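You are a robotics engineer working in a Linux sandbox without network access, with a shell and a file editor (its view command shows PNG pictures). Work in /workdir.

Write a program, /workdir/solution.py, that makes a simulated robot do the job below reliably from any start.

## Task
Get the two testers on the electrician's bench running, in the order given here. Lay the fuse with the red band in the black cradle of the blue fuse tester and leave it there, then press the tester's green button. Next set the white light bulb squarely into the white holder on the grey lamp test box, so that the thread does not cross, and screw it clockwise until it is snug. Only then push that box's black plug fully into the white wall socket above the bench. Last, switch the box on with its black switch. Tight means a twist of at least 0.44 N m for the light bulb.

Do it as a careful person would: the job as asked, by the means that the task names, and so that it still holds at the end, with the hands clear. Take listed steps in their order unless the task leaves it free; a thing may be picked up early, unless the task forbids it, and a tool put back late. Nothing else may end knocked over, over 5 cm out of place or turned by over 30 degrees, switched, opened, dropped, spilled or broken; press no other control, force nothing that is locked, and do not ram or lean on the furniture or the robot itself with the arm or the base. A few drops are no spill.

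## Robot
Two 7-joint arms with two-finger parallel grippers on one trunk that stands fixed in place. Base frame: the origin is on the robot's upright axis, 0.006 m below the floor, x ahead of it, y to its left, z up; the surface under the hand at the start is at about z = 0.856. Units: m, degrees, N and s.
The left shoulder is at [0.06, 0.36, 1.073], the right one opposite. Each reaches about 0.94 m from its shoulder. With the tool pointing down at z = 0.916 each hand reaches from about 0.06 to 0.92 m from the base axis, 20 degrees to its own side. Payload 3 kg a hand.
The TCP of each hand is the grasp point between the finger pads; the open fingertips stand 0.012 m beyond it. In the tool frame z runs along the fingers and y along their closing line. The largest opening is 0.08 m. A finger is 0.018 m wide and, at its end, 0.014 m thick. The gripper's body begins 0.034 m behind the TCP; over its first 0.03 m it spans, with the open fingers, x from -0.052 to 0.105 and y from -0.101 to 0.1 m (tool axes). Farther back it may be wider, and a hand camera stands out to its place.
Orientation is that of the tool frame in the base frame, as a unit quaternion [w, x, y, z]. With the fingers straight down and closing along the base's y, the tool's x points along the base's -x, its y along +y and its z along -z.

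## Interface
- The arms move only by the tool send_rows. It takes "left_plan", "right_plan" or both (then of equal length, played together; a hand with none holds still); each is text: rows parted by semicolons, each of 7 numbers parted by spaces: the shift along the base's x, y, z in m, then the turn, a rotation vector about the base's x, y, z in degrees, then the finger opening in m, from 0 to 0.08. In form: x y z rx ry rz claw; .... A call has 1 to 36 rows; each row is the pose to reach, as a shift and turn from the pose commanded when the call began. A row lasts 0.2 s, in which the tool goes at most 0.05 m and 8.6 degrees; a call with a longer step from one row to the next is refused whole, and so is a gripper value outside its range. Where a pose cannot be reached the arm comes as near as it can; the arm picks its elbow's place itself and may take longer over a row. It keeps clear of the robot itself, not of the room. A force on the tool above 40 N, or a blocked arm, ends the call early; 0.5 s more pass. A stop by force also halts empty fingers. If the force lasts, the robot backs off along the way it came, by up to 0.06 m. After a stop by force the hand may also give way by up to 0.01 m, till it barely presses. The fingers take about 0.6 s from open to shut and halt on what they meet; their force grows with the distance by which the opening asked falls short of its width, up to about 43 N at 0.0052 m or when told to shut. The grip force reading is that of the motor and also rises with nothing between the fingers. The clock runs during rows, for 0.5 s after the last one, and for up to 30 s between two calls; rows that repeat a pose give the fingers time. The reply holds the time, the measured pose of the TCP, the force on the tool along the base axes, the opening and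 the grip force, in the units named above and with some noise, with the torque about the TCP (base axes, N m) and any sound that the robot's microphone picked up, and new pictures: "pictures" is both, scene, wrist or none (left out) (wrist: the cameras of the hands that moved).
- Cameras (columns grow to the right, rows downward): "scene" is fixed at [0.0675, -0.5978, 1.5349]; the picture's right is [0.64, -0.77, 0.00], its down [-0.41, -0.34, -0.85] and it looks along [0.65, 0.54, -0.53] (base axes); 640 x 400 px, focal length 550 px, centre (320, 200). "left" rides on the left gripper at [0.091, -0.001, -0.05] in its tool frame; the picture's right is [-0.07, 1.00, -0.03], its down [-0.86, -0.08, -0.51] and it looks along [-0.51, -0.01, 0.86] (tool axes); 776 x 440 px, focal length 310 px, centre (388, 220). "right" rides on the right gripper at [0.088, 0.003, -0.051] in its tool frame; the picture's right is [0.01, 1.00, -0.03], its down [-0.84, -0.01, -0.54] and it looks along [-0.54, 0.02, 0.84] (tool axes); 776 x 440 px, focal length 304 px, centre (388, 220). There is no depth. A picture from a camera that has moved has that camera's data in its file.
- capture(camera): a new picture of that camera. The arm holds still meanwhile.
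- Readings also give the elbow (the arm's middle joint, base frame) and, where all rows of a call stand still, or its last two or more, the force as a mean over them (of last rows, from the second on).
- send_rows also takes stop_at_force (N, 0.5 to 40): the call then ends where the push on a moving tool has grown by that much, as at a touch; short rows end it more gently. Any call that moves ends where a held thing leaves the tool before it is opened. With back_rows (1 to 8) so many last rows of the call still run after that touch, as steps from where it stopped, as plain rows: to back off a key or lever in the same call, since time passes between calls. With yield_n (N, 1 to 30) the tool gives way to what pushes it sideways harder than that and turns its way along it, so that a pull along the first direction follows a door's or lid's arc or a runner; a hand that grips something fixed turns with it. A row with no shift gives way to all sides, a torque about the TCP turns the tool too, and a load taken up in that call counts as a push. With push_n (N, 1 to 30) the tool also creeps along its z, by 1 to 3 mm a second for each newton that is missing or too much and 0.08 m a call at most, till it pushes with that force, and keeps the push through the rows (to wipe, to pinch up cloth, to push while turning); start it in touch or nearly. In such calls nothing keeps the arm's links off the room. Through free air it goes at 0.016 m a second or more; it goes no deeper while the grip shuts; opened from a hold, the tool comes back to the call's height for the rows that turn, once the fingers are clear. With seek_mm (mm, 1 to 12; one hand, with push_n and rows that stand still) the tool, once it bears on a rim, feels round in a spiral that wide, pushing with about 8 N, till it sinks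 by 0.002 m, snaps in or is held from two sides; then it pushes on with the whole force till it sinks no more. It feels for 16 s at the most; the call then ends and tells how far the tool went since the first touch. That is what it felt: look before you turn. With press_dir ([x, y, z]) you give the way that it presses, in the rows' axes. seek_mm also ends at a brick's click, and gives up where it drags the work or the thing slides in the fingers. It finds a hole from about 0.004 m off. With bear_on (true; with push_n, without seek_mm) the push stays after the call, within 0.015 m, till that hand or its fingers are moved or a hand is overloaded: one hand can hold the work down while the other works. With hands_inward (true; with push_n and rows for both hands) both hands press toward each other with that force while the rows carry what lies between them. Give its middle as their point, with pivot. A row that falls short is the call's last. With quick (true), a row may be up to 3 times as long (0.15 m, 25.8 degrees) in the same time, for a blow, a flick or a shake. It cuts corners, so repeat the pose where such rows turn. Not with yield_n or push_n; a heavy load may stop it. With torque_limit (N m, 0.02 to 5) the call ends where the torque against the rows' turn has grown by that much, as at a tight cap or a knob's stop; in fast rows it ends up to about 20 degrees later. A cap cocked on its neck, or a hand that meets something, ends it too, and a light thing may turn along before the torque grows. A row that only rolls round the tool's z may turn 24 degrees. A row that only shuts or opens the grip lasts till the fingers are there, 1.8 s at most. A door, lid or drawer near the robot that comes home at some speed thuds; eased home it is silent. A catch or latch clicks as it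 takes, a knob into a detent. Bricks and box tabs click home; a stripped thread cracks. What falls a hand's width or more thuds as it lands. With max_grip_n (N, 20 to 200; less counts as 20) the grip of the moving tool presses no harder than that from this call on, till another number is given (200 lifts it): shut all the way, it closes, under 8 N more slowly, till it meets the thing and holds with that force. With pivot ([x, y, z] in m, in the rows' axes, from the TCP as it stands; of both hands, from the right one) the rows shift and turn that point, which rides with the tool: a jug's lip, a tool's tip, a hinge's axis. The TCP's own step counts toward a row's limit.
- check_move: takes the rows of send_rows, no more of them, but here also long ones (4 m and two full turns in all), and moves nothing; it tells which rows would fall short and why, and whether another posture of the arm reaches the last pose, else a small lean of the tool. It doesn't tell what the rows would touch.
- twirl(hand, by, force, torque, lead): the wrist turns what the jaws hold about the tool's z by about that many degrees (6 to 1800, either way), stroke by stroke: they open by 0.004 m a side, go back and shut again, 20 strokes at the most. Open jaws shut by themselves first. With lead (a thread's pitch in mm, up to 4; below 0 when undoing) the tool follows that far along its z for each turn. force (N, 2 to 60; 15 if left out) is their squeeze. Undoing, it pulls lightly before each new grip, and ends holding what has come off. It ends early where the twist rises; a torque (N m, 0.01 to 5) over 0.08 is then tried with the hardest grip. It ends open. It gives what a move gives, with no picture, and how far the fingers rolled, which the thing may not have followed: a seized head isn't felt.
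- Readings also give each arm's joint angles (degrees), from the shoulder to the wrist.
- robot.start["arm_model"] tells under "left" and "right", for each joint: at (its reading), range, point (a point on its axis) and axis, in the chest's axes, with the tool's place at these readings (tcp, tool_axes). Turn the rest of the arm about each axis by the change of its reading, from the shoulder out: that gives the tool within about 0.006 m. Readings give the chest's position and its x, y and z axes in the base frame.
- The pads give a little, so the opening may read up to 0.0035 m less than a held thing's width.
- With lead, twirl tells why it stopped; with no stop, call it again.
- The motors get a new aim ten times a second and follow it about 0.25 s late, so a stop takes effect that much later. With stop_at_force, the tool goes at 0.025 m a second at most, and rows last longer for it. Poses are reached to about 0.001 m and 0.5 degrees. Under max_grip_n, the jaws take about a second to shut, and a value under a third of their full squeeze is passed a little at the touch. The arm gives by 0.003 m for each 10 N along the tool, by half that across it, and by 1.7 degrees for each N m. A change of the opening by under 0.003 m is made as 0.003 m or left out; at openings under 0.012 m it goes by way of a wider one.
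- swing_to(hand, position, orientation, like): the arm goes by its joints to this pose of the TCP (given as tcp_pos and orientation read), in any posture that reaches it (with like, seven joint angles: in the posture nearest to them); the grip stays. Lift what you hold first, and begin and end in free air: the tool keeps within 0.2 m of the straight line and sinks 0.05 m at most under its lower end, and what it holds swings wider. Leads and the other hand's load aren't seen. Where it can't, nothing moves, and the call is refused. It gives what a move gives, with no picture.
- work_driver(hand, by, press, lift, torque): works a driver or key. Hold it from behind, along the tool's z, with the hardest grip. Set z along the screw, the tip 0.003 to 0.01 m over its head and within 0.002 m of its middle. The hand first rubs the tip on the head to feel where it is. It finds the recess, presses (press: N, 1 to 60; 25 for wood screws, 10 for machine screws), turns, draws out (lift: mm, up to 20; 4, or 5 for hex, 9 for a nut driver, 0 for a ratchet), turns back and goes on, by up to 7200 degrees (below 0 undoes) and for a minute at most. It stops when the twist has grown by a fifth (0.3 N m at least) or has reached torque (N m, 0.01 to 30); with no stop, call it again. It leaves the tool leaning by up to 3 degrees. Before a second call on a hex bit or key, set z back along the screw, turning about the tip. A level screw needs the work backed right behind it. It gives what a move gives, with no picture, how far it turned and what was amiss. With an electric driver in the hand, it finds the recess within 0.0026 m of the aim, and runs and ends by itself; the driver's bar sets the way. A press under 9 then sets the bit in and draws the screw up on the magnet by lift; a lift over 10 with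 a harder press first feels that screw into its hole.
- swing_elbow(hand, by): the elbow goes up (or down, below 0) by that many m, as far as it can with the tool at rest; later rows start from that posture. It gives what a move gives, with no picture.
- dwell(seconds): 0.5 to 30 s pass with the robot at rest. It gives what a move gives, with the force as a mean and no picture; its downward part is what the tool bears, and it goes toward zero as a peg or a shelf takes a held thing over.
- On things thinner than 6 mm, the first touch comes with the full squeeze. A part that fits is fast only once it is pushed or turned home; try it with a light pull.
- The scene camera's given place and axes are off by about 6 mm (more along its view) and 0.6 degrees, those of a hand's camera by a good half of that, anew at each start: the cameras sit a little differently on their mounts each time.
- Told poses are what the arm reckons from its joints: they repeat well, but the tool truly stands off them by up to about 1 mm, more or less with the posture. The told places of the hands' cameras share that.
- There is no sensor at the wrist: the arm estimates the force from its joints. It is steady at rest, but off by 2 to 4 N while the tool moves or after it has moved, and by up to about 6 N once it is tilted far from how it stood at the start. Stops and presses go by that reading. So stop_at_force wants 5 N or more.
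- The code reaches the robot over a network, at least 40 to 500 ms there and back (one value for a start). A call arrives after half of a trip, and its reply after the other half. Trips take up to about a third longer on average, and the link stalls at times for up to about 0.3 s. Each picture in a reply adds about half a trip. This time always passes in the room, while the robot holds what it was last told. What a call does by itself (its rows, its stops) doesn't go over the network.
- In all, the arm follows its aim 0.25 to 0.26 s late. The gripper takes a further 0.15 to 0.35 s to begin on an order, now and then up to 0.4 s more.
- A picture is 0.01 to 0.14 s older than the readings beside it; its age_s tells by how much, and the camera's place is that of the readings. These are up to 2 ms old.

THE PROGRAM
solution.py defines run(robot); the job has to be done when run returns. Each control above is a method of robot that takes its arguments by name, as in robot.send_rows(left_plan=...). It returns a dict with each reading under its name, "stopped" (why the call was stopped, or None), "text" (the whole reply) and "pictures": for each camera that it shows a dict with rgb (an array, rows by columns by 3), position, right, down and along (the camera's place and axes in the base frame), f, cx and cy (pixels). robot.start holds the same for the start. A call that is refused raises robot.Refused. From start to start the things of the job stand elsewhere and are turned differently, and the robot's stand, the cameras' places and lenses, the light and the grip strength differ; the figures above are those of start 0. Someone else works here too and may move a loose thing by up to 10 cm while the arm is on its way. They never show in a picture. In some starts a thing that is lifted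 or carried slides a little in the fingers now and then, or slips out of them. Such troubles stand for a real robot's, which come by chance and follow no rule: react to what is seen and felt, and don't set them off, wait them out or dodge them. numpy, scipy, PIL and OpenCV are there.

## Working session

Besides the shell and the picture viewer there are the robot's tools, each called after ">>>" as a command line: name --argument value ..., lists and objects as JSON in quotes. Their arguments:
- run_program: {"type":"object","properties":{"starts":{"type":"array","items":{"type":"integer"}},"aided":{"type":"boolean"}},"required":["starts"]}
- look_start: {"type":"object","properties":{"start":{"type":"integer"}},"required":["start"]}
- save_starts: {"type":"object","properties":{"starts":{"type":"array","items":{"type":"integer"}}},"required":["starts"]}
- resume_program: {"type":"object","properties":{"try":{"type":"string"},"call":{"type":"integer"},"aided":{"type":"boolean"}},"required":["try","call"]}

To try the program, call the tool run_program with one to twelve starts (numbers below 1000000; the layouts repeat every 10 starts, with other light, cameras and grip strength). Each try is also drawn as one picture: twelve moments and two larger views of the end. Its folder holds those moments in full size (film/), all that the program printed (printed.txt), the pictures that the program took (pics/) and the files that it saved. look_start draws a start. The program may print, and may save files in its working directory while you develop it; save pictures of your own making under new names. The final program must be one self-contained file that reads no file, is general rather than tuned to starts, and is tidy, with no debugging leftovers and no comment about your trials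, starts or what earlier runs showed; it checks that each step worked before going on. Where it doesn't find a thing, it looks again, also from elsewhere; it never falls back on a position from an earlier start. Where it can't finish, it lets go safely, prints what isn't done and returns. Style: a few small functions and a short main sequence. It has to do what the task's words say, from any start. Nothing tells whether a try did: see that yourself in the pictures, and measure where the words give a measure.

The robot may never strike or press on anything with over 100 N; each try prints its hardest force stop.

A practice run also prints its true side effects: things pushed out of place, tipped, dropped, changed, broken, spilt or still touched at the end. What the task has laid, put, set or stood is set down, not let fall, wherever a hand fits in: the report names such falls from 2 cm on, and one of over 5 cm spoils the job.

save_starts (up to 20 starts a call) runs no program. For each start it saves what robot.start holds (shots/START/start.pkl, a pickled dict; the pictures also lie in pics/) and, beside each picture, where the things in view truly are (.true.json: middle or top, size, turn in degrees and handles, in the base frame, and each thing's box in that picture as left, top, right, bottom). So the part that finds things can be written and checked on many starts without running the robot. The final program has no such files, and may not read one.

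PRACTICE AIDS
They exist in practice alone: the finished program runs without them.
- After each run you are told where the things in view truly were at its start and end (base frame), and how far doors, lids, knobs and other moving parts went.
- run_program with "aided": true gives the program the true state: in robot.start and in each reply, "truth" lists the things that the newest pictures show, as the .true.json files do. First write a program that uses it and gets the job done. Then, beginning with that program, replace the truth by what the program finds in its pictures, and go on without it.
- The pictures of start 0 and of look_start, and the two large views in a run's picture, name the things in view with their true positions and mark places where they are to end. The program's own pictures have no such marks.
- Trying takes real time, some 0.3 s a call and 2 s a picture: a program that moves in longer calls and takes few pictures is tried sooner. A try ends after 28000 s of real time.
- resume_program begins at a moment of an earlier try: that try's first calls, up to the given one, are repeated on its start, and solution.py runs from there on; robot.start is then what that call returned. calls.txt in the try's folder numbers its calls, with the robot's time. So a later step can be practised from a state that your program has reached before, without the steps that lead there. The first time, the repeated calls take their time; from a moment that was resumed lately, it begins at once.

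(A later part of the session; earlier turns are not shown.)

```bash
cd /workdir && ls dev dev/src && wc -l dev/src/*.py && cat dev/mk && cat dev/src/a_head.py dev/src/d_bench.py
```

```text
dev:
ba.py
base.py
cases.py
common.py
crop.py
dbg.py
dbg2.py
e1.py
e2.py
e3.py
e4.py
e5.py
e6.py
e7.py
e8.py
e9.py
e_steps_shove.py
fits.py
kin.py
layouts.pkl
lg
mk
mont.py
nofuse.py
pics.py
plan.py
pp
replay.py
restore.py
src
src_017
src_020
src_022
src_023
src_025
src_027
src_033
src_034
sub.py
t_find.py
t_held.py
tr.py
tune1.py
vis.py
why.py
x0.py
x1.py
x_slide.py

dev/src:
a_head.py
b_vision.py
bb_things.py
c_arm.py
d_bench.py
e_steps.py
  109 dev/src/a_head.py
  190 dev/src/b_vision.py
   92 dev/src/bb_things.py
  287 dev/src/c_arm.py
  391 dev/src/d_bench.py
  230 dev/src/e_steps.py
 1299 total
#!/bin/bash
# usage: dev/mk [extra files]  -> solution.py (with debug hooks);  dev/mk final -> clean
cd /workdir; if [ "$1" = final ]; then cat dev/src/a_* dev/src/b_* dev/src/bb_* dev/src/[c-e]_* > solution.py; else cat dev/src/a_* dev/src/b_* dev/src/bb_* dev/src/[c-e]_* "$@" dev/dbg.py dev/dbg2.py > solution.py; fi; python3 -B -c "import solution"
"""Test a fuse, then fit a bulb into the lamp test box, plug the box in and switch it on.

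Poses are 4 x 4 matrices in the base frame. Things are found by fitting their outlines
to the hand cameras' pictures; moves are chosen against a simple model of the room.
"""
from collections import namedtuple
from collections.abc import Callable
from contextlib import suppress
from copy import copy
from dataclasses import dataclass, replace
from functools import cache, partial
from itertools import cycle, islice, product

import cv2
import numpy as np
from scipy.spatial import ConvexHull
from scipy.spatial.transform import Rotation


class Failed(Exception):
    """An attempt at a step did not work."""


class Blocked(Failed):
    """No clear way was found for a move."""


# ---------------------------------------------------------------- geometry

def pose(place=(0, 0, 0), axes=np.eye(3)):
    matrix = np.eye(4)
    matrix[:3, :3], matrix[:3, 3] = axes, place
    return matrix


def shift(x=0.0, y=0.0, z=0.0):
    return pose((x, y, z))


def turn(x=0.0, y=0.0, z=0.0):
    """A turn by a rotation vector in degrees."""
    return pose(axes=cv2.Rodrigues(np.radians([x, y, z]))[0])


def lean(heading, pitch=0.0, roll=0.0):
    """The tool pointing down, its fingers raised by pitch toward the heading."""
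    return turn(z=heading) @ turn(y=180 - pitch) @ turn(z=roll)


def place(frame):
    return frame[..., :3, 3]


def heading(vector):
    return np.degrees(np.arctan2(vector[1], vector[0]))


def apply(frame, points):
    return np.asarray(points) @ frame[:3, :3].T + frame[:3, 3]


def inverse(frame):
    return pose(-frame[:3, :3].T @ frame[:3, 3], frame[:3, :3].T)


def length(vectors):
    return np.linalg.norm(vectors, axis=-1)


def angle(one, other):
    return np.degrees(np.arctan2(length(np.cross(one, other)), np.dot(one, other)))


def difference(start, end):
    """The shift and the rotation vector (degrees) that lead from start to end."""
    return place(end - start), np.degrees(cv2.Rodrigues(end[:3, :3] @ start[:3, :3].T)[0][:, 0])


def line(poses, step=0.03, degrees=8.0):
    """Closely spaced poses along straight lines through the given ones, the first left out."""
    path = []
    for start, end in zip(poses, poses[1:]):
        move, spin = difference(start, end)
        count = int(max(length(move) / step, length(spin) / degrees)) + 1
        path += [pose(place(start) + part * move, (turn(*part * spin) @ start)[:3, :3])
                 for part in np.arange(1, count + 1) / count]
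    return path


def lattice(low, high, spacing=1.0):
    """Points that fill a block, its corners among them."""
    axes = [np.linspace(a, b, int(np.ceil((b - a) / spacing)) + 1) for a, b in zip(low, high)]
    return np.stack(np.meshgrid(*axes), -1).reshape(-1, 3)


def lathe(profile, sides=24):
    """Points on a body of revolution about z, from (radius, height) pairs."""
    angles = (np.arange(sides) + 0.5) * 2 * np.pi / sides
    return np.array([(r * np.cos(a), r * np.sin(a), z) for r, z in profile for a in angles])


def rounded(low, high, radius):
    """Points on the corners of a block with rounded edges."""
    middle, half = np.add(low, high) / 2, np.subtract(high, low) / 2
    octant = lattice((0, 0, 0), (1, 1, 1), 2)[1:]
    corner = half - radius + radius * octant / length(octant)[:, None]
    return np.vstack([middle + signs * corner for signs in product((-1, 1), repeat=3)])


# ---------------------------------------------------------------- the bench

# Blocks to keep clear of, from the bench top below the socket: x into the wall, y to the left.
FURNITURE = {
    "bench": ((-0.58, -0.35, -0.5), (0.05, 0.97, 0)),
    "back wall": ((0.04, -1, -1), (1, 2, 2)),
    "side wall": ((-2, -1.5, -1), (1, -0.39, 2)),
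    "drawer cabinet": ((-0.185, 0.14, 0.35), (0.1, 0.76, 0.64)),
    "parts bin": ((-0.52, -0.265, 0), (-0.31, -0.1, 0.072)),
    "socket plates": ((-0.54, 0.015, 0), (-0.325, 0.185, 0.02)),
    "back boxes": ((-0.54, 0.22, 0), (-0.357, 0.406, 0.035)),
    "junction boxes": ((-0.16, 0.464, 0), (0.05, 0.74, 0.028)),
    "tape rolls": ((-0.205, 0.745, 0), (0.05, 0.97, 0.04)),
}
TRUNK = ((-0.3, -0.25, 0), (0.12, 0.25, 1.2))
LOOKOUTS = {"left": [(-0.35, 0.57), (-0.25, 0.4), (-0.45, 0.7)], "right": [(-0.2, 0.2), (-0.15, -0.05), (-0.25, 0.35)]}


class Bench:
    """What is known of the workplace. One arm works at it while the other one rests."""

    def __init__(self, robot):
        self.arm, self.idle = Arm(robot, "right"), Arm(robot, "left")
        self.mishaps = Failed, robot.Refused
        self.lookouts = {side: cycle(spots) for side, spots in LOOKOUTS.items()}
        self.ground = None
        self.frames = {}
        self.margin = 0.003
        self.screwed = 0

    def use(self, side):
        if self.arm.side != side:
            self.park()
            self.arm, self.idle = self.idle, self.arm
        return self.arm

    def park(self):
        self.begin([Option(0, [rest_pose(self.arm)])])

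    def toward_wall(self, frame, by):
        return pose(by * self.ground[:3, 0]) @ frame

    def furniture(self, *without):
        return [(self.ground, *corners) for name, corners in FURNITURE.items() if name not in without]

    def blocks(self, *without):
        """All that the arm has to keep clear of, the given things left out."""
        limbs = self.idle.body([self.idle.joints])[0, :, :3]
        blocks = [(UPRIGHT, *TRUNK), (UPRIGHT, limbs.min(0) - 0.07, limbs.max(0) + 0.07)]
        blocks += self.furniture(*without)
        return blocks + [(frame, *MM * np.array(corners)) for thing, frame in self.frames.items()
                         if thing not in without for corners in thing.bulk]

    def begin(self, options, *without, wanted=0.02):
        """Choose one of the options, in which the given things may be touched, and swing to its first pose."""
        option, postures = self.arm.choose(options, self.blocks(*without), wanted=wanted)
        self.arm.swing(self.arm.route(postures[0], self.blocks(), self.ground[2, 3] + 0.14))
        if option.opening != self.arm.opening:
            self.arm.grip(option.opening)
        return option

    def allows(self, plan, frames=(), margin=0.003):
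        """Whether a plan could be made with this margin, if things had these other frames."""
        imagined = copy(self)
        imagined.frames, imagined.margin = self.frames | dict(frames), margin
        try:
            plan(imagined)
        except Blocked:
            return False
        return True

    def look_at(self, target, distance, pitch, count, *without):
        """Pictures of a place from different sides."""
        tools = {(side, rise, far): pose(target) @ lean(side, pitch + rise) @ stand_off(distance + far)
                 for side, rise, far in product(range(-75, 91, 15), range(-15, 46, 15), (0, 0.05, 0.1))}
        eyes = {key: apply(tool, CAMERA) - target for key, tool in tools.items()}
        blocks, views = self.blocks(*without), []
        hidden = {key: clearance(balls(target + np.outer(np.linspace(0.25, 1, 16), eye)), blocks) < 0.02
                  for key, eye in eyes.items()}
        for _ in range(count):
            options = []
            for (side, rise, far), tool in tools.items():
                apart = min([55] + [angle(eyes[side, rise, far], place(view.camera) - target) for view in views])
                cost = abs(side + 20) / 90 + abs(rise) / 40 + 12 * far - apart / 20 + 4 * hidden[side, rise, far]
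                options.append(Option(cost, [tool]))
            self.begin(options, wanted=0.04)
            views.append(self.arm.look())
        return views

    def notice(self, things, views, middle, reach):
        """Note where the pictures show these things, within reach of a place."""
        def possible(frame):
            return clearance(balls([place(frame)]), self.furniture("bench")) > 0.004

        middle = apply(inverse(self.ground), middle)[:2]
        low, high = np.clip([middle - reach, middle + reach], (-0.55, -0.3), (-0.02, 0.92))
        for thing in things:
            known = [self.frames.pop(thing)] if thing in self.frames else []
            guesses = list(filter(possible, [*known, *thing.guesses(views, self.ground, low, high)]))
            match = guesses and thing.fit(views, guesses)
            if match and possible(match.frame):
                self.frames[thing] = match.frame

    def survey(self, *things):
        """Look over the arm's side of the bench till these things are found."""
        for _ in LOOKOUTS[self.arm.side]:
            missing = [thing for thing in things if thing not in self.frames]
            if missing:
                middle = apply(self.ground, (*next(self.lookouts[self.arm.side]), 0.1))
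                self.notice(missing, self.look_at(middle, 0.33, 0, 2), middle, 0.28)

    def locate(self, thing, pitch=0, count=2, beside=()):
        """Find a thing and measure from close by where it is, and which other things lie beside it."""
        for _ in range(3):
            self.survey(thing)
            if thing in self.frames:
                middle = place(self.frames[thing])
                self.notice([thing, *beside], self.look_at(middle, 0.2, pitch, count, thing), middle, 0.057)
                if thing in self.frames and length(place(self.frames[thing]) - middle) < 0.04:
                    return self.frames[thing]
        raise Failed(f"the {thing.name} is nowhere to be seen")

    def confirm(self, thing, view):
        """A thing's frame as corrected by one more picture, which has to show it still there."""
        match = thing.shape.fit(self.frames[thing], [view], np.minimum(thing.slack, (2, 2, 1, 0.5, 0.5, 1)), 14)
        if match.support < 0.25:
            raise Failed(f"the {thing.name} is no longer where it was")
        return match.frame


def rest_pose(arm):
    return shift(0.34, 0.42 if arm.side == "left" else -0.42, 1.25) @ lean(0, 15)


def stand_off(distance):
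    """The tool's shift from a place that its camera sees from this distance, clear of the fingers."""
    return shift(*distance * np.array([0.42, 0, -0.91]) - CAMERA)


# ---------------------------------------------------------------- carrying

def raised(frame, by):
    return shift(z=by) @ frame


def grips_from(frame, headings, pitches, opening, back=0.05, cost=0):
    """Ways to bring the fingers round a frame's origin."""
    holds = [(frame @ lean(side, pitch), cost + abs(pitch) / 40) for side, pitch in product(headings, pitches)]
    return [Option(cost, [hold @ shift(z=-back), hold], opening, hold) for hold, cost in holds]


def with_leeway(grips, offsets=((0, 0, 0),), skews=((0, 0, 0),)):
    """Each grip's variants, the plainest first. Where the hand is askew, the squeeze turns the thing square to it."""
    changes = sorted((100 * length(offset) + length(skew) / 8, offset, skew) for offset, skew in product(offsets, skews))
    return [[Option(cost + extra, pose(offset) @ poses @ turn(*skew), opening, pose(offset) @ hold)
             for extra, offset, skew in changes] for cost, poses, opening, hold in grips]


PITCHES = range(-50, 51, 10)
FUSE_GRIPS = with_leeway(grips_from(shift(z=0.007), (0, 180), PITCHES, 0.028)
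                         + grips_from(shift(z=0.007), (90, 270), PITCHES, 0.06, cost=1))
BULB_GRIPS = with_leeway(grips_from(UPRIGHT, range(0, 360, 30), range(0, 71, 10), 0.08, 0.07))
SIDE_GRIPS = with_leeway(grips_from(shift(z=0.004), (90, 270), range(-60, 61, 10), 0.05),
                         product([0], (0, -0.012, 0.012), (0, 0.007)),
                         [*product((0, -7, 7), [0], (0, -10, 10)), (-14, 0, 0), (14, 0, 0)])
PLUG_GRIPS = SIDE_GRIPS + with_leeway(grips_from(shift(z=0.004), (40, 140, 220, 320), PITCHES, 0.068, cost=4),
                                      [(0, 0, 0), (0, 0, 0.007)])


@dataclass
class Errand:
    """A thing to be taken with one of the grips and brought along one of its ways."""
    thing: Thing
    grips: list
    ways: Callable  # gives the ways on from the bench and the thing's frame
    touching: int = 0  # in so many last poses of a way the thing touches its target
    lift: float = 0.012

    def free_ways(self, bench, frame):
        spheres, blocks = self.thing.surface(), bench.blocks(self.thing, "bench")
        needed = min(0.002, clearance(swept(spheres, [frame]), blocks) - 0.002)
        return [way for way in self.ways(bench, frame) if needed < clearance(
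            swept(spheres, line([frame, frame, *way.poses[:-self.touching or None]])), blocks)]

    def free_grips(self, bench):
        """Those variants of the grips that leave the hand more room than the plainer ones."""
        frame, blocks = bench.frames[self.thing], bench.blocks(self.thing)
        for variants in self.grips:
            widest = -1
            for grip in variants:
                gap = hand_clearance(frame @ grip.poses, grip.opening, blocks)
                if gap > max(widest + 0.001, bench.margin):
                    yield grip._replace(poses=frame @ grip.poses)
                widest = max(widest, gap)
                if not -0.03 < widest < 0.015:
                    break

    def options(self, bench):
        @cache
        def ways_on(*frame):
            return self.free_ways(bench, np.reshape(frame, (4, 4)))

        for cost, poses, opening, hold in self.free_grips(bench):
            lifted = raised(poses[1], self.lift)
            for way in ways_on(*np.round(lifted @ inverse(hold), 6).flat):
                yield Option(cost + way.cost, [*poses, lifted, *way.poses @ hold], opening, hold)

    def plan(self, bench):
        bench.arm.choose(self.options(bench), bench.blocks(self.thing), margin=bench.margin, patience=0)

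    def plan_plainly(self, bench):
        replace(self, grips=[variants[:2] for variants in self.grips if variants[0].cost < 3]).plan(bench)

    def fetch(self, bench):
        """Pick the thing up and carry it."""
        arm, thing, way = bench.arm, self.thing, bench.begin(self.options(bench), self.thing)
        goal = bench.confirm(thing, arm.look()) @ inverse(bench.frames[thing]) @ way.poses[1]
        if arm.feel(goal, 9) and length(place(goal - arm.tool)) > 0.005:
            raise Failed(f"something is in the way of the {thing.name}")
        arm.grip(0)
        arm.load, arm.way_back = (thing, way.hold), []
        arm.move(raised(arm.aim, self.lift), step=0.005)
        return self.carry(bench)

    def carry(self, bench):
        """Bring the thing along the best way, up to the poses in which it touches; return these."""
        arm, frame = bench.arm, check_load(bench.arm)[0].frame
        options = [Option(way.cost, way.poses @ arm.load[1], arm.width + 0.01) for way in self.free_ways(bench, frame)]
        way, postures = arm.choose(options, bench.blocks(self.thing), from_here=True, margin=0)
        first, last = np.split(way.poses, [len(way.poses) - self.touching])
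        for joints in postures[len(line([arm.tool, *first])):0:-2][::-1]:
            arm.way_back.append(arm.joints)
            arm.swing([joints])
        return last @ inverse(arm.load[1])


def check_load(arm):
    """See how the load sits between the fingers; return its match and the picture with it blanked out."""
    (thing, grip), view = arm.load, arm.look()
    if arm.width < 0.012:
        raise Failed(f"the {thing.name} is not in the hand")
    match = thing.fit_in_hand(view, arm.tool, grip)
    arm.load = thing, inverse(match.frame) @ arm.tool
    view.hide(apply(match.frame, thing.shape.samples[:, :3]))
    return match, view


def insert(bench, target, seat, force, short):
    """Push the load along its axis into a seat on the target, trying round it while it stops too short."""
    arm, seat = bench.arm, inverse(bench.frames[target]) @ seat
    for aside in [(0, 0, 0), *lathe([(0.002, 0)], 6)]:
        match, view = check_load(arm)
        if match.support < 0.22:
            raise Failed(f"the {arm.load[0].name} sits askew in the hand")
        goal, grip = bench.confirm(target, view) @ seat @ pose(aside), arm.load[1]
        arm.move(goal @ shift(z=0.026) @ grip, step=0.005, degrees=3)
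        touched = arm.feel(goal @ shift(z=-0.005 - 0.0004 * force) @ grip, force)
        if touched and (inverse(goal) @ arm.tool @ inverse(grip))[2, 3] < short:
            return
        arm.move(goal @ shift(z=0.028) @ grip, step=0.005)
    raise Failed(f"the {arm.load[0].name} does not go into the {target.name}")


def let_go(bench):
    thing, grip = bench.arm.load
    bench.frames[thing], bench.arm.load = bench.arm.tool @ inverse(grip), None
    withdraw(bench, thing)


def withdraw(bench, *without):
    """Open the fingers a little and draw them back from what they were at."""
    arm = bench.arm
    arm.grip(min(0.08, arm.width + 0.016))
    options = [Option(abs(up) * 10 - back * 20, [raised(arm.aim @ shift(z=-back), up)], arm.width)
               for back, up in product((0.07, 0.05, 0.03), (0, 0.02, -0.02))]
    arm.move(*arm.choose(options, bench.blocks(*without), from_here=True, margin=-0.003, wanted=0.01)[0].poses, step=0.015)


def press(bench, thing, spot, pitches, forces, sound):
    """Push with shut fingers on a spot of a thing, harder each time till the sound comes; tell whether it did."""
    arm, frame, spot = bench.arm, bench.frames[thing], raised(spot, 0.012)
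    way = bench.begin(grips_from(frame @ spot, range(0, 360, 30), pitches, 0, 0.035), thing)
    frame, touch = bench.confirm(thing, arm.look()), inverse(frame) @ way.poses[1]
    arm.move(frame @ raised(touch, 0.012), step=0.01)
    arm.sounds = ""
    for force in forces:
        if sound not in arm.sounds:
            arm.feel(frame @ raised(touch, -0.024), force)
    arm.move(frame @ raised(touch, 0.012), way.poses[0], step=0.01)
    return sound in arm.sounds


# ---------------------------------------------------------------- making way

def stood(frame, spot, more):
    """A frame set upright on a spot and turned by some more degrees."""
    return pose(spot) @ turn(z=heading(frame[:, 0]) + more)


def cord_span(box, plug):
    """How much cord it takes from the box to the plug, round the box's corner if need be."""
    end = apply(inverse(box) @ plug, (0, -0.05, 0)) - CORD
    corner = np.array([0, np.copysign(0.08, end[1]) if end[0] < -0.02 and end[2] < 0.05 else 0, 0])
    return length(corner) + length(end - corner)


def open_places(bench, thing, reach=1, degrees=0):
    """Frames within reach of its present one in which a thing could stand freely, the handiest first."""
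    frame, blocks, spheres, ends = bench.frames[thing], bench.blocks(thing, "bench"), thing.surface(), []
    spots = apply(raised(bench.ground, thing.rests[0][0]), lattice((-0.27, -0.2, 0), (-0.06, 0.8, 0), 0.03))
    for spot, more in product(spots[length(spots - place(frame)) < reach], range(-degrees, degrees + 1, 30)):
        gap = clearance(swept(spheres, [stood(frame, spot, more)]), blocks)
        if gap > 0.015:
            ends.append((60 * length(spot - place(frame)) ** 2 + abs(more) / 60 + 0.4 / (gap + 0.02), spot, more))
    return [stood(frame, spot, more) for _, spot, more in sorted(ends, key=lambda entry: entry[0])]


def ways_up(bench, frame, heights):
    """Ways to these heights above the bench: straight, or by way of a place farther from the wall."""
    lows = [raised(bench.toward_wall(frame, -away), away / 3) for away in (0, 0.05, 0.11)]
    return [[low, raised(low, bench.ground[2, 3] + height - low[2, 3])] for low, height in product(lows, heights)]


def ways_down(ends, bench, frame):
    return [Option(rank / 4 + 5 * lift, [*stops, raised(end, lift), raised(end, 0.01)])
            for (rank, end), lift in product(enumerate(ends), (0.015, 0.08))
            for stops in ways_up(bench, frame, [end[2, 3] - bench.ground[2, 3] + lift])]


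def set_down(bench):
    bench.arm.feel(raised(bench.arm.aim, -0.016), 6)
    let_go(bench)


def make_way(bench, errand, thing, grips, places, springs=()):
    """While an errand is blocked, move the thing to where it is not, if possible however the thing springs back."""
    def ample(count, *changes):
        ends = (end for end in places(bench) if all(
            bench.allows(errand.plan_plainly, {thing: spare}, 0.008)
            for spare in (*(end @ change for change in changes), bench.toward_wall(end, 0.005), end)))
        return list(islice(ends, count))[-6:]

    side = bench.arm.side
    for count in (6, 12, 18):
        if bench.allows(errand.plan):
            return
        frame, ends = bench.frames[thing], ample(count, *springs) + ample(count)
        tilt = inverse(stood(frame, place(frame), 0)) @ frame
        bench.use("right")
        Errand(thing, grips, partial(ways_down, [*ends, *(end @ tilt for end in ends)])).fetch(bench)
        set_down(bench)
        bench.locate(thing, 10, 3)
        bench.use(side)


def ways_to_shove(bench, plan):
    """Ways to make a plan possible by pushing one end of the box aside, which turns the box about its other end."""
    box, blocks = bench.frames[BOX], bench.blocks(BOX, BULB, "bench")
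    for degrees, (end, side) in product((6, 9, 12, 15), ((-1, -1), (-1, 1), (1, 1))):
        pivot, spot = box @ shift(0.04 - 0.14 * end), box @ shift(0.04 + 0.08 * end, 0.09 * side, -0.033)
        needed, made = (pivot @ turn(z=-end * side * by) @ inverse(pivot) for by in (degrees, degrees + 4))
        if clearance(swept(BOX.surface(), [made @ box]), blocks) > 0.005 and bench.allows(
                plan, {thing: needed @ bench.frames[thing] for thing in (BOX, BULB)}, 0.005):
            for cost, (above, beside), *_ in grips_from(spot, range(0, 360, 45), (-20, 0, 20, 40), 0):
                if hand_clearance([above, beside], 0, bench.blocks()) > 0.008:
                    yield Option(cost + degrees / 6, [above, beside, made @ beside, made @ above], 0)


def shove_the_box(bench, plan):
    """Turn the box a little with the fingertips, if that makes a plan possible."""
    with suppress(Blocked):
        for goal in bench.begin(ways_to_shove(bench, plan), BOX, BULB).poses[1:]:
            bench.arm.feel(goal, 15, 0.004)
        bench.frames[BULB] = bench.locate(BOX, 20) @ HOLDER


def recover(bench):
    """After a mishap, put back what the hand holds and draw it back."""
    arm = bench.arm
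    if arm.load and arm.width > 0.012:
        thing = arm.load[0]
        while arm.way_back:
            arm.swing([arm.way_back.pop()])
        with suppress(Blocked):
            Errand(thing, [], partial(ways_down, [bench.frames[thing]])).carry(bench)
        set_down(bench)
    arm.load = None
    if arm.opening < arm.width - 0.005 or bench.frames and clearance(balls([place(arm.tool)]), bench.blocks()) < 0.03:
        withdraw(bench, FUSE, BULB, PLUG)
```

```bash
cd /workdir && cat dev/src/c_arm.py
```

```text
# ---------------------------------------------------------------- clearance

def balls(points, radius=0.0):
    return np.insert(np.asarray(points, float), 3, radius, axis=-1)


BOTTOM = np.array([0, 0, 1, -1])  # gives a sphere's lowest height
CAMERA = np.array([0.09, 0, -0.05])
HAND = np.vstack([
    balls(lattice((-0.01, -0.092, -0.1), (0.01, 0.092, -0.044), 0.024), 0.009),
    balls(lattice((-0.052, -0.016, -0.085), (-0.032, 0.016, -0.044))),
    balls([(0.093, 0, -0.068), (0.06, 0, -0.085)], 0.021),
    balls([(-0.04, -0.04, -0.127), (-0.055, -0.055, -0.127)], 0.028),
    balls([(0, 0, z) for z in np.linspace(-0.265, -0.125, 6)], 0.048)])


def swept(spheres, path):
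    """Spheres that ride on the tool, for each pose of a path."""
    path = np.asarray(path)
    return balls(spheres[:, :3] @ path[:, :3, :3].swapaxes(1, 2) + place(path)[:, None], spheres[:, 3])


def hand(opening):
    return np.vstack([HAND, *map(balls, fingers(opening, FINGER_ROOT))])


def clearance(spheres, blocks):
    """The smallest gap between spheres (x, y, z, radius) and blocks (frame, low, high)."""
    frames, low, high = map(np.array, zip(*blocks))
    spheres = spheres.reshape(-1, 4)
    local = frames[:, :3, :3].swapaxes(1, 2) @ (spheres.T[:3] - frames[:, :3, 3:])
    out = np.maximum(low[..., None] - local, local - high[..., None])
    return np.min(np.linalg.norm(np.maximum(out, 0), axis=1) + np.minimum(out.max(1), 0) - spheres[:, 3])


def hand_clearance(path, opening, blocks):
    """The gap that the hand keeps along a path; the fingertips may come closer."""
    tips = balls(np.vstack(fingers(opening, FINGER_TIP - (0, 0, 0.004))))
    return min(clearance(swept(hand(opening), path), blocks), 4 * clearance(swept(tips, path), blocks))


# ---------------------------------------------------------------- arms

Option = namedtuple("Option", "cost poses opening hold", defaults=[0.08, None])
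TIGHTEST_ELBOW = np.radians(163)
EASY_POSTURE = np.radians([0, 20, 0, 100, 0, 55, 0])
SEED_POSTURES = EASY_POSTURE + np.radians([50, 20, 80, 20, 160, 40, 170]) * np.random.default_rng(0).uniform(-1, 1, (60, 7))


class Chain:
    """An arm's kinematics, for many postures at once: each is a row of joint angles in radians."""

    def __init__(self, model, chest):
        self.zero = np.radians(model["at"])
        self.low, self.high = np.radians(model["range"]).T
        self.high[3] = min(self.high[3], TIGHTEST_ELBOW)
        self.tool = chest @ pose(model["tcp"], np.transpose(model["tool_axes"]))
        self.hinges = [chest @ pose(point, Rotation.align_vectors(axis, (0, 0, 1))[0].as_matrix())
                       for point, axis in zip(model["point"], model["axis"])]
        self.links = [inverse(one) @ other for one, other in zip(self.hinges, self.hinges[1:] + [self.tool])]

    def forward(self, postures):
        """The frames of the seven joints, each with its axis along z, and of the tool."""
        frames = [np.tile(self.hinges[0], (len(postures), 1, 1))]
        for link, change in zip(self.links, np.transpose(postures - self.zero)):
            spin = np.tile(np.eye(4), (len(postures), 1, 1))
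            spin[:, :2, :2] = np.transpose([[np.cos(change), np.sin(change)], [-np.sin(change), np.cos(change)]])
            frames.append(frames[-1] @ spin @ link)
        return np.array(frames)

    def solve(self, goal, postures, rounds=25):
        """Postures near the given ones that reach the goal, and which of them do."""
        for _ in range(rounds):
            frames = self.forward(postures)
            axes, tools = frames[:7, :, :3, 2], frames[7]
            reached = np.abs(goal - tools).max((1, 2)) < 5e-4
            if reached.all():
                break
            error = np.c_[place(goal - tools), np.cross(tools[:, :3, :3], goal[:3, :3], axis=-2).sum(2) / 2]
            motions = np.dstack([np.cross(axes, place(tools - frames[:7])), axes]).swapaxes(0, 1)
            unstopped = self.step(postures, motions, error) != postures
            postures = self.step(postures, motions * unstopped[..., None], error)
        return postures, reached

    def step(self, postures, motions, error):
        """One damped step against the tool's error, within the joints' limits."""
        change = motions @ np.linalg.solve(motions.swapaxes(1, 2) @ motions + 1e-4 * np.eye(6), error[..., None])
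        change = change[..., 0] / np.maximum(1, np.abs(change).max(1) / 0.4)
        return np.clip(postures + change, self.low + 0.06, self.high - 0.06)

    def eased(self, postures):
        """Postures drawn a little way back from the joints' limits."""
        return 0.7 * postures + 0.3 * np.clip(postures, self.low + 0.45, self.high - 0.45)

    def follow(self, path, firsts):
        """The series of postures that follow a path on from each of the first ones, as far as they can."""
        series = np.array(firsts)[:, None]
        for goal in path:
            if len(series):
                postures, reached = self.solve(goal, self.eased(series[:, -1]), 8)
                smooth = np.abs(postures - series[:, -1]).max(1) < 0.5
                series = np.hstack([series, postures[:, None]])[reached & smooth]
        return series

    def limbs(self, postures):
        """Spheres round the elbow, the forearm and the wrist."""
        elbow, wrist = self.forward(postures)[[3, 5]]
        return np.hstack([balls(np.linspace(place(elbow), place(wrist), 6, axis=1), 0.075),
                          swept(balls([(0, 0, -0.07), (0, 0, 0.07)], 0.055), wrist)])

    def strain(self, postures):
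        """A cost that grows near joint limits, near full stretch and with joint travel."""
        slack = np.minimum(postures - self.low, self.high - postures).min(0)
        slack[3] = min(slack[3], postures[:, 3].min() - 0.6)
        awkward = np.abs(postures - EASY_POSTURE)[:, [0, 2, 4]].mean()
        travel = np.abs(np.diff(postures, axis=0)).sum()
        return 3 * np.maximum(0.3 - slack, 0).sum() + 0.5 * awkward + 0.03 * travel


class Arm:
    """One arm with its gripper and its camera."""

    def __init__(self, robot, side):
        self.robot, self.side = robot, side
        chest = pose(robot.start["chest position"], np.transpose(robot.start["chest axes"]))
        self.chain = Chain(robot.start["arm_model"][side], chest)
        self.random = np.random.default_rng(0)
        self.mount_error = np.eye(4)
        self.opening = 0.08
        self.sounds = ""
        self.load, self.way_back = None, []
        self.read(robot.start, UPRIGHT)

    def read(self, reply, aim):
        """Take over the readings after a move to an aim; tell whether it ran to its end."""
        w, x, y, z = reply[self.side + "_orientation"]
        self.tool = pose(reply[self.side + "_tcp_pos"], Rotation.from_quat([x, y, z, w]).as_matrix())
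        self.joints = np.radians(reply[self.side + "_joint angles"])
        self.width = reply[self.side + "_gripper_width"]
        move, spin = difference(self.tool, aim)
        self.aim = self.tool if reply["stopped"] or length(move) > 0.01 or length(spin) > 4 else aim
        self.sounds += str(reply.get("heard", ""))
        return not reply["stopped"]

    def play(self, path, **limits):
        for first in range(0, len(path), 36):
            goals = path[first:first + 36]
            rows = [np.r_[(*difference(self.aim, goal), self.opening)] for goal in goals]
            plan = "; ".join(" ".join(f"{value:.5f}" for value in row) for row in rows)
            if not self.read(self.robot.send_rows(**{self.side + "_plan": plan}, **limits), goals[-1]):
                return False
        return True

    def move(self, *poses, step=0.03, degrees=7.0):
        """Go through the poses in straight lines."""
        if not self.play(line([self.aim, *poses], step, degrees)):
            raise Failed(f"the {self.side} hand was stopped on its way")

    def feel(self, goal, force, step=0.002):
        """Go slowly toward the goal; tell whether a touch ended the move."""
        return not self.play(line([self.aim, goal], step), stop_at_force=force)

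    def grip(self, opening):
        self.opening = opening
        self.play([self.aim] * 4)

    def picture(self):
        picture = self.robot.capture(camera=self.side)["pictures"][self.side]
        told = pose(picture["position"], np.transpose([picture[axis] for axis in ("right", "down", "along")]))
        return View(picture, self.tool @ self.mount_error @ inverse(self.tool) @ told)

    def look(self):
        """A picture with the fingers blanked out."""
        view = self.picture()
        for finger in fingers(self.width - 0.001, 1.1 * np.vstack([FINGER_TIP, FINGER_ROOT])):
            view.hide(apply(self.tool, finger))
        return view

    def calibrate(self):
        """Correct the camera's place by where it sees the open finger pads."""
        views = [self.picture()]
        match = best_of(PADS.fit(self.tool @ pose(offset), views, (8, 8, 8, 0.5, 0, 0.5), 20)
                        for offset in lattice((-0.004,) * 3, (0.004,) * 3))
        if not match:
            raise Failed(f"the {self.side} camera does not see the fingers")
        self.mount_error = inverse(match.frame) @ self.tool @ self.mount_error

    def body(self, postures):
        """Spheres round the hand and the arm in these postures."""
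        spheres = np.vstack([hand(self.width), *map(balls, fingers(self.width, FINGER_TIP))])
        return np.hstack([swept(spheres, self.chain.forward(postures)[7]), self.chain.limbs(postures)])

    def choose(self, options, blocks, from_here=False, margin=0.003, wanted=0.02, patience=25):
        """The best option that is in reach and keeps the margin from the blocks, with the postures along it."""
        def crowding(gap):
            return 5 * max(0, 1 - gap / wanted) ** 3 if gap > margin else np.inf

        def penalty(option, path):
            return option.cost + crowding(hand_clearance(path, option.opening, blocks))

        def strain(postures):
            return self.chain.strain(postures) + 0.04 * np.abs(postures[0] - self.joints).sum()

        @cache
        def reach(*goal):
            postures, reached = self.chain.solve(np.reshape(goal, (4, 4)), SEED_POSTURES)
            return [joints for joints in postures[reached] if clearance(self.chain.limbs([joints]), blocks) > margin]

        @cache
        def fits(opening, *goal):
            return hand_clearance([np.reshape(goal, (4, 4))], opening, blocks) > margin

        best, best_cost, tried = None, np.inf, 0
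        options = [option for option in options if fits(option.opening, *option.poses[-1].flat)]
        for least, option in sorted(((penalty(o, o.poses), o) for o in options), key=lambda entry: entry[0]):
            if least + 0.4 >= best_cost or best and tried >= patience:
                break
            if not from_here and not all(reach(*option.poses[end].flat) for end in (0, -1)):
                continue
            start, firsts = (self.tool, [self.joints]) if from_here else (option.poses[0], reach(*option.poses[0].flat))
            path = line([start, *option.poses])
            cost = penalty(option, path)
            tried += cost < best_cost < np.inf
            for postures in sorted(self.chain.follow(path, firsts) if cost < best_cost else [], key=strain):
                if cost + strain(postures) < best_cost:
                    total = cost + strain(postures) + crowding(clearance(self.chain.limbs(postures), blocks) / 2)
                    if total < best_cost:
                        best, best_cost = (option, postures), total
        if best is None:
            raise Blocked(f"the {self.side} hand finds no clear way")
        return best

    def route(self, goal, blocks, height):
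        """Postures by which to swing to the goal: close to the blocks or below the height only near the ends."""
        def free(start, end):
            postures = joint_line([start, end], 0.06)
            spheres, away = self.body(postures), rigour * length(place(self.chain.forward(postures)[7]) - tips)
            high = (spheres @ BOTTOM).min(1) > np.min(lows - 0.025 + 0.5 * away, 0, initial=height)
            spheres[..., 3] += np.min(gaps - 0.004 + 0.08 * away, 0, initial=0.025)[:, None]
            return high.all() and clearance(spheres, blocks) > 0

        ends = [self.joints, goal]
        tips = place(self.chain.forward(ends)[7])[:, None]
        lows = (self.body(ends) @ BOTTOM).min(1, keepdims=True)
        gaps = np.array([[clearance(spheres, blocks)] for spheres in self.body(ends)])
        outward, inward = trees = [[[end]] for end in ends]
        for tree, rigour in zip(cycle(trees), np.geomspace(1, 0.1, 1500)):
            if free(outward[-1][-1], inward[-1][-1]):
                return joint_line(shortcut(outward[-1] + inward[-1][::-1], free), 0.9)
            branch = tree[self.random.integers(len(tree))]
            tree += [branch + [joints] for joints in self.stray(branch[-1]) if free(branch[-1], joints)]
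        raise Blocked(f"the {self.side} arm finds no clear way")

    def stray(self, joints):
        """A few random postures between the given one and the free space before the trunk."""
        tool = self.chain.forward([joints])[7, 0]
        aside = (self.random.uniform((0.3, -0.5, 1.0), (0.5, 0.4, 1.4)) - place(tool)) * self.random.random(3) ** 2
        tool = pose(aside) @ tool @ turn(*self.random.normal(0, 8, 3))
        postures, reached = self.chain.solve(tool, self.chain.eased(self.random.normal(joints, 0.4, (3, 7))))
        return postures[reached]

    def swing(self, postures):
        """Go through the postures; where one is refused, take the same way in a posture of the arm's choice."""
        for joints, tool in zip(postures, self.chain.forward(postures)[7]):
            x, y, z, w = Rotation.from_matrix(tool[:3, :3]).as_quat().tolist()
            try:
                reply = self.robot.swing_to(hand=self.side, position=place(tool).tolist(), orientation=[w, x, y, z],
                                            like=np.degrees(joints).tolist())
            except self.robot.Refused:
                self.move(*self.chain.forward(joint_line([self.joints, joints], 0.1))[7])
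            else:
                if not self.read(reply, tool):
                    raise Failed(f"the {self.side} arm was stopped on its way")


def joint_line(stops, step):
    """Postures at most a step apart through the given ones, the first left out."""
    return [joints for start, end in zip(stops, stops[1:])
            for joints in np.linspace(start, end, int(np.abs(end - start).max() / step) + 2)[1:]]


def shortcut(stops, free):
    """The stops without those that can be skipped."""
    last = next((n for n in range(len(stops) - 1, 1, -1) if free(stops[0], stops[n])), 1)
    return stops[:1] + shortcut(stops[last:], free) if stops else []
```

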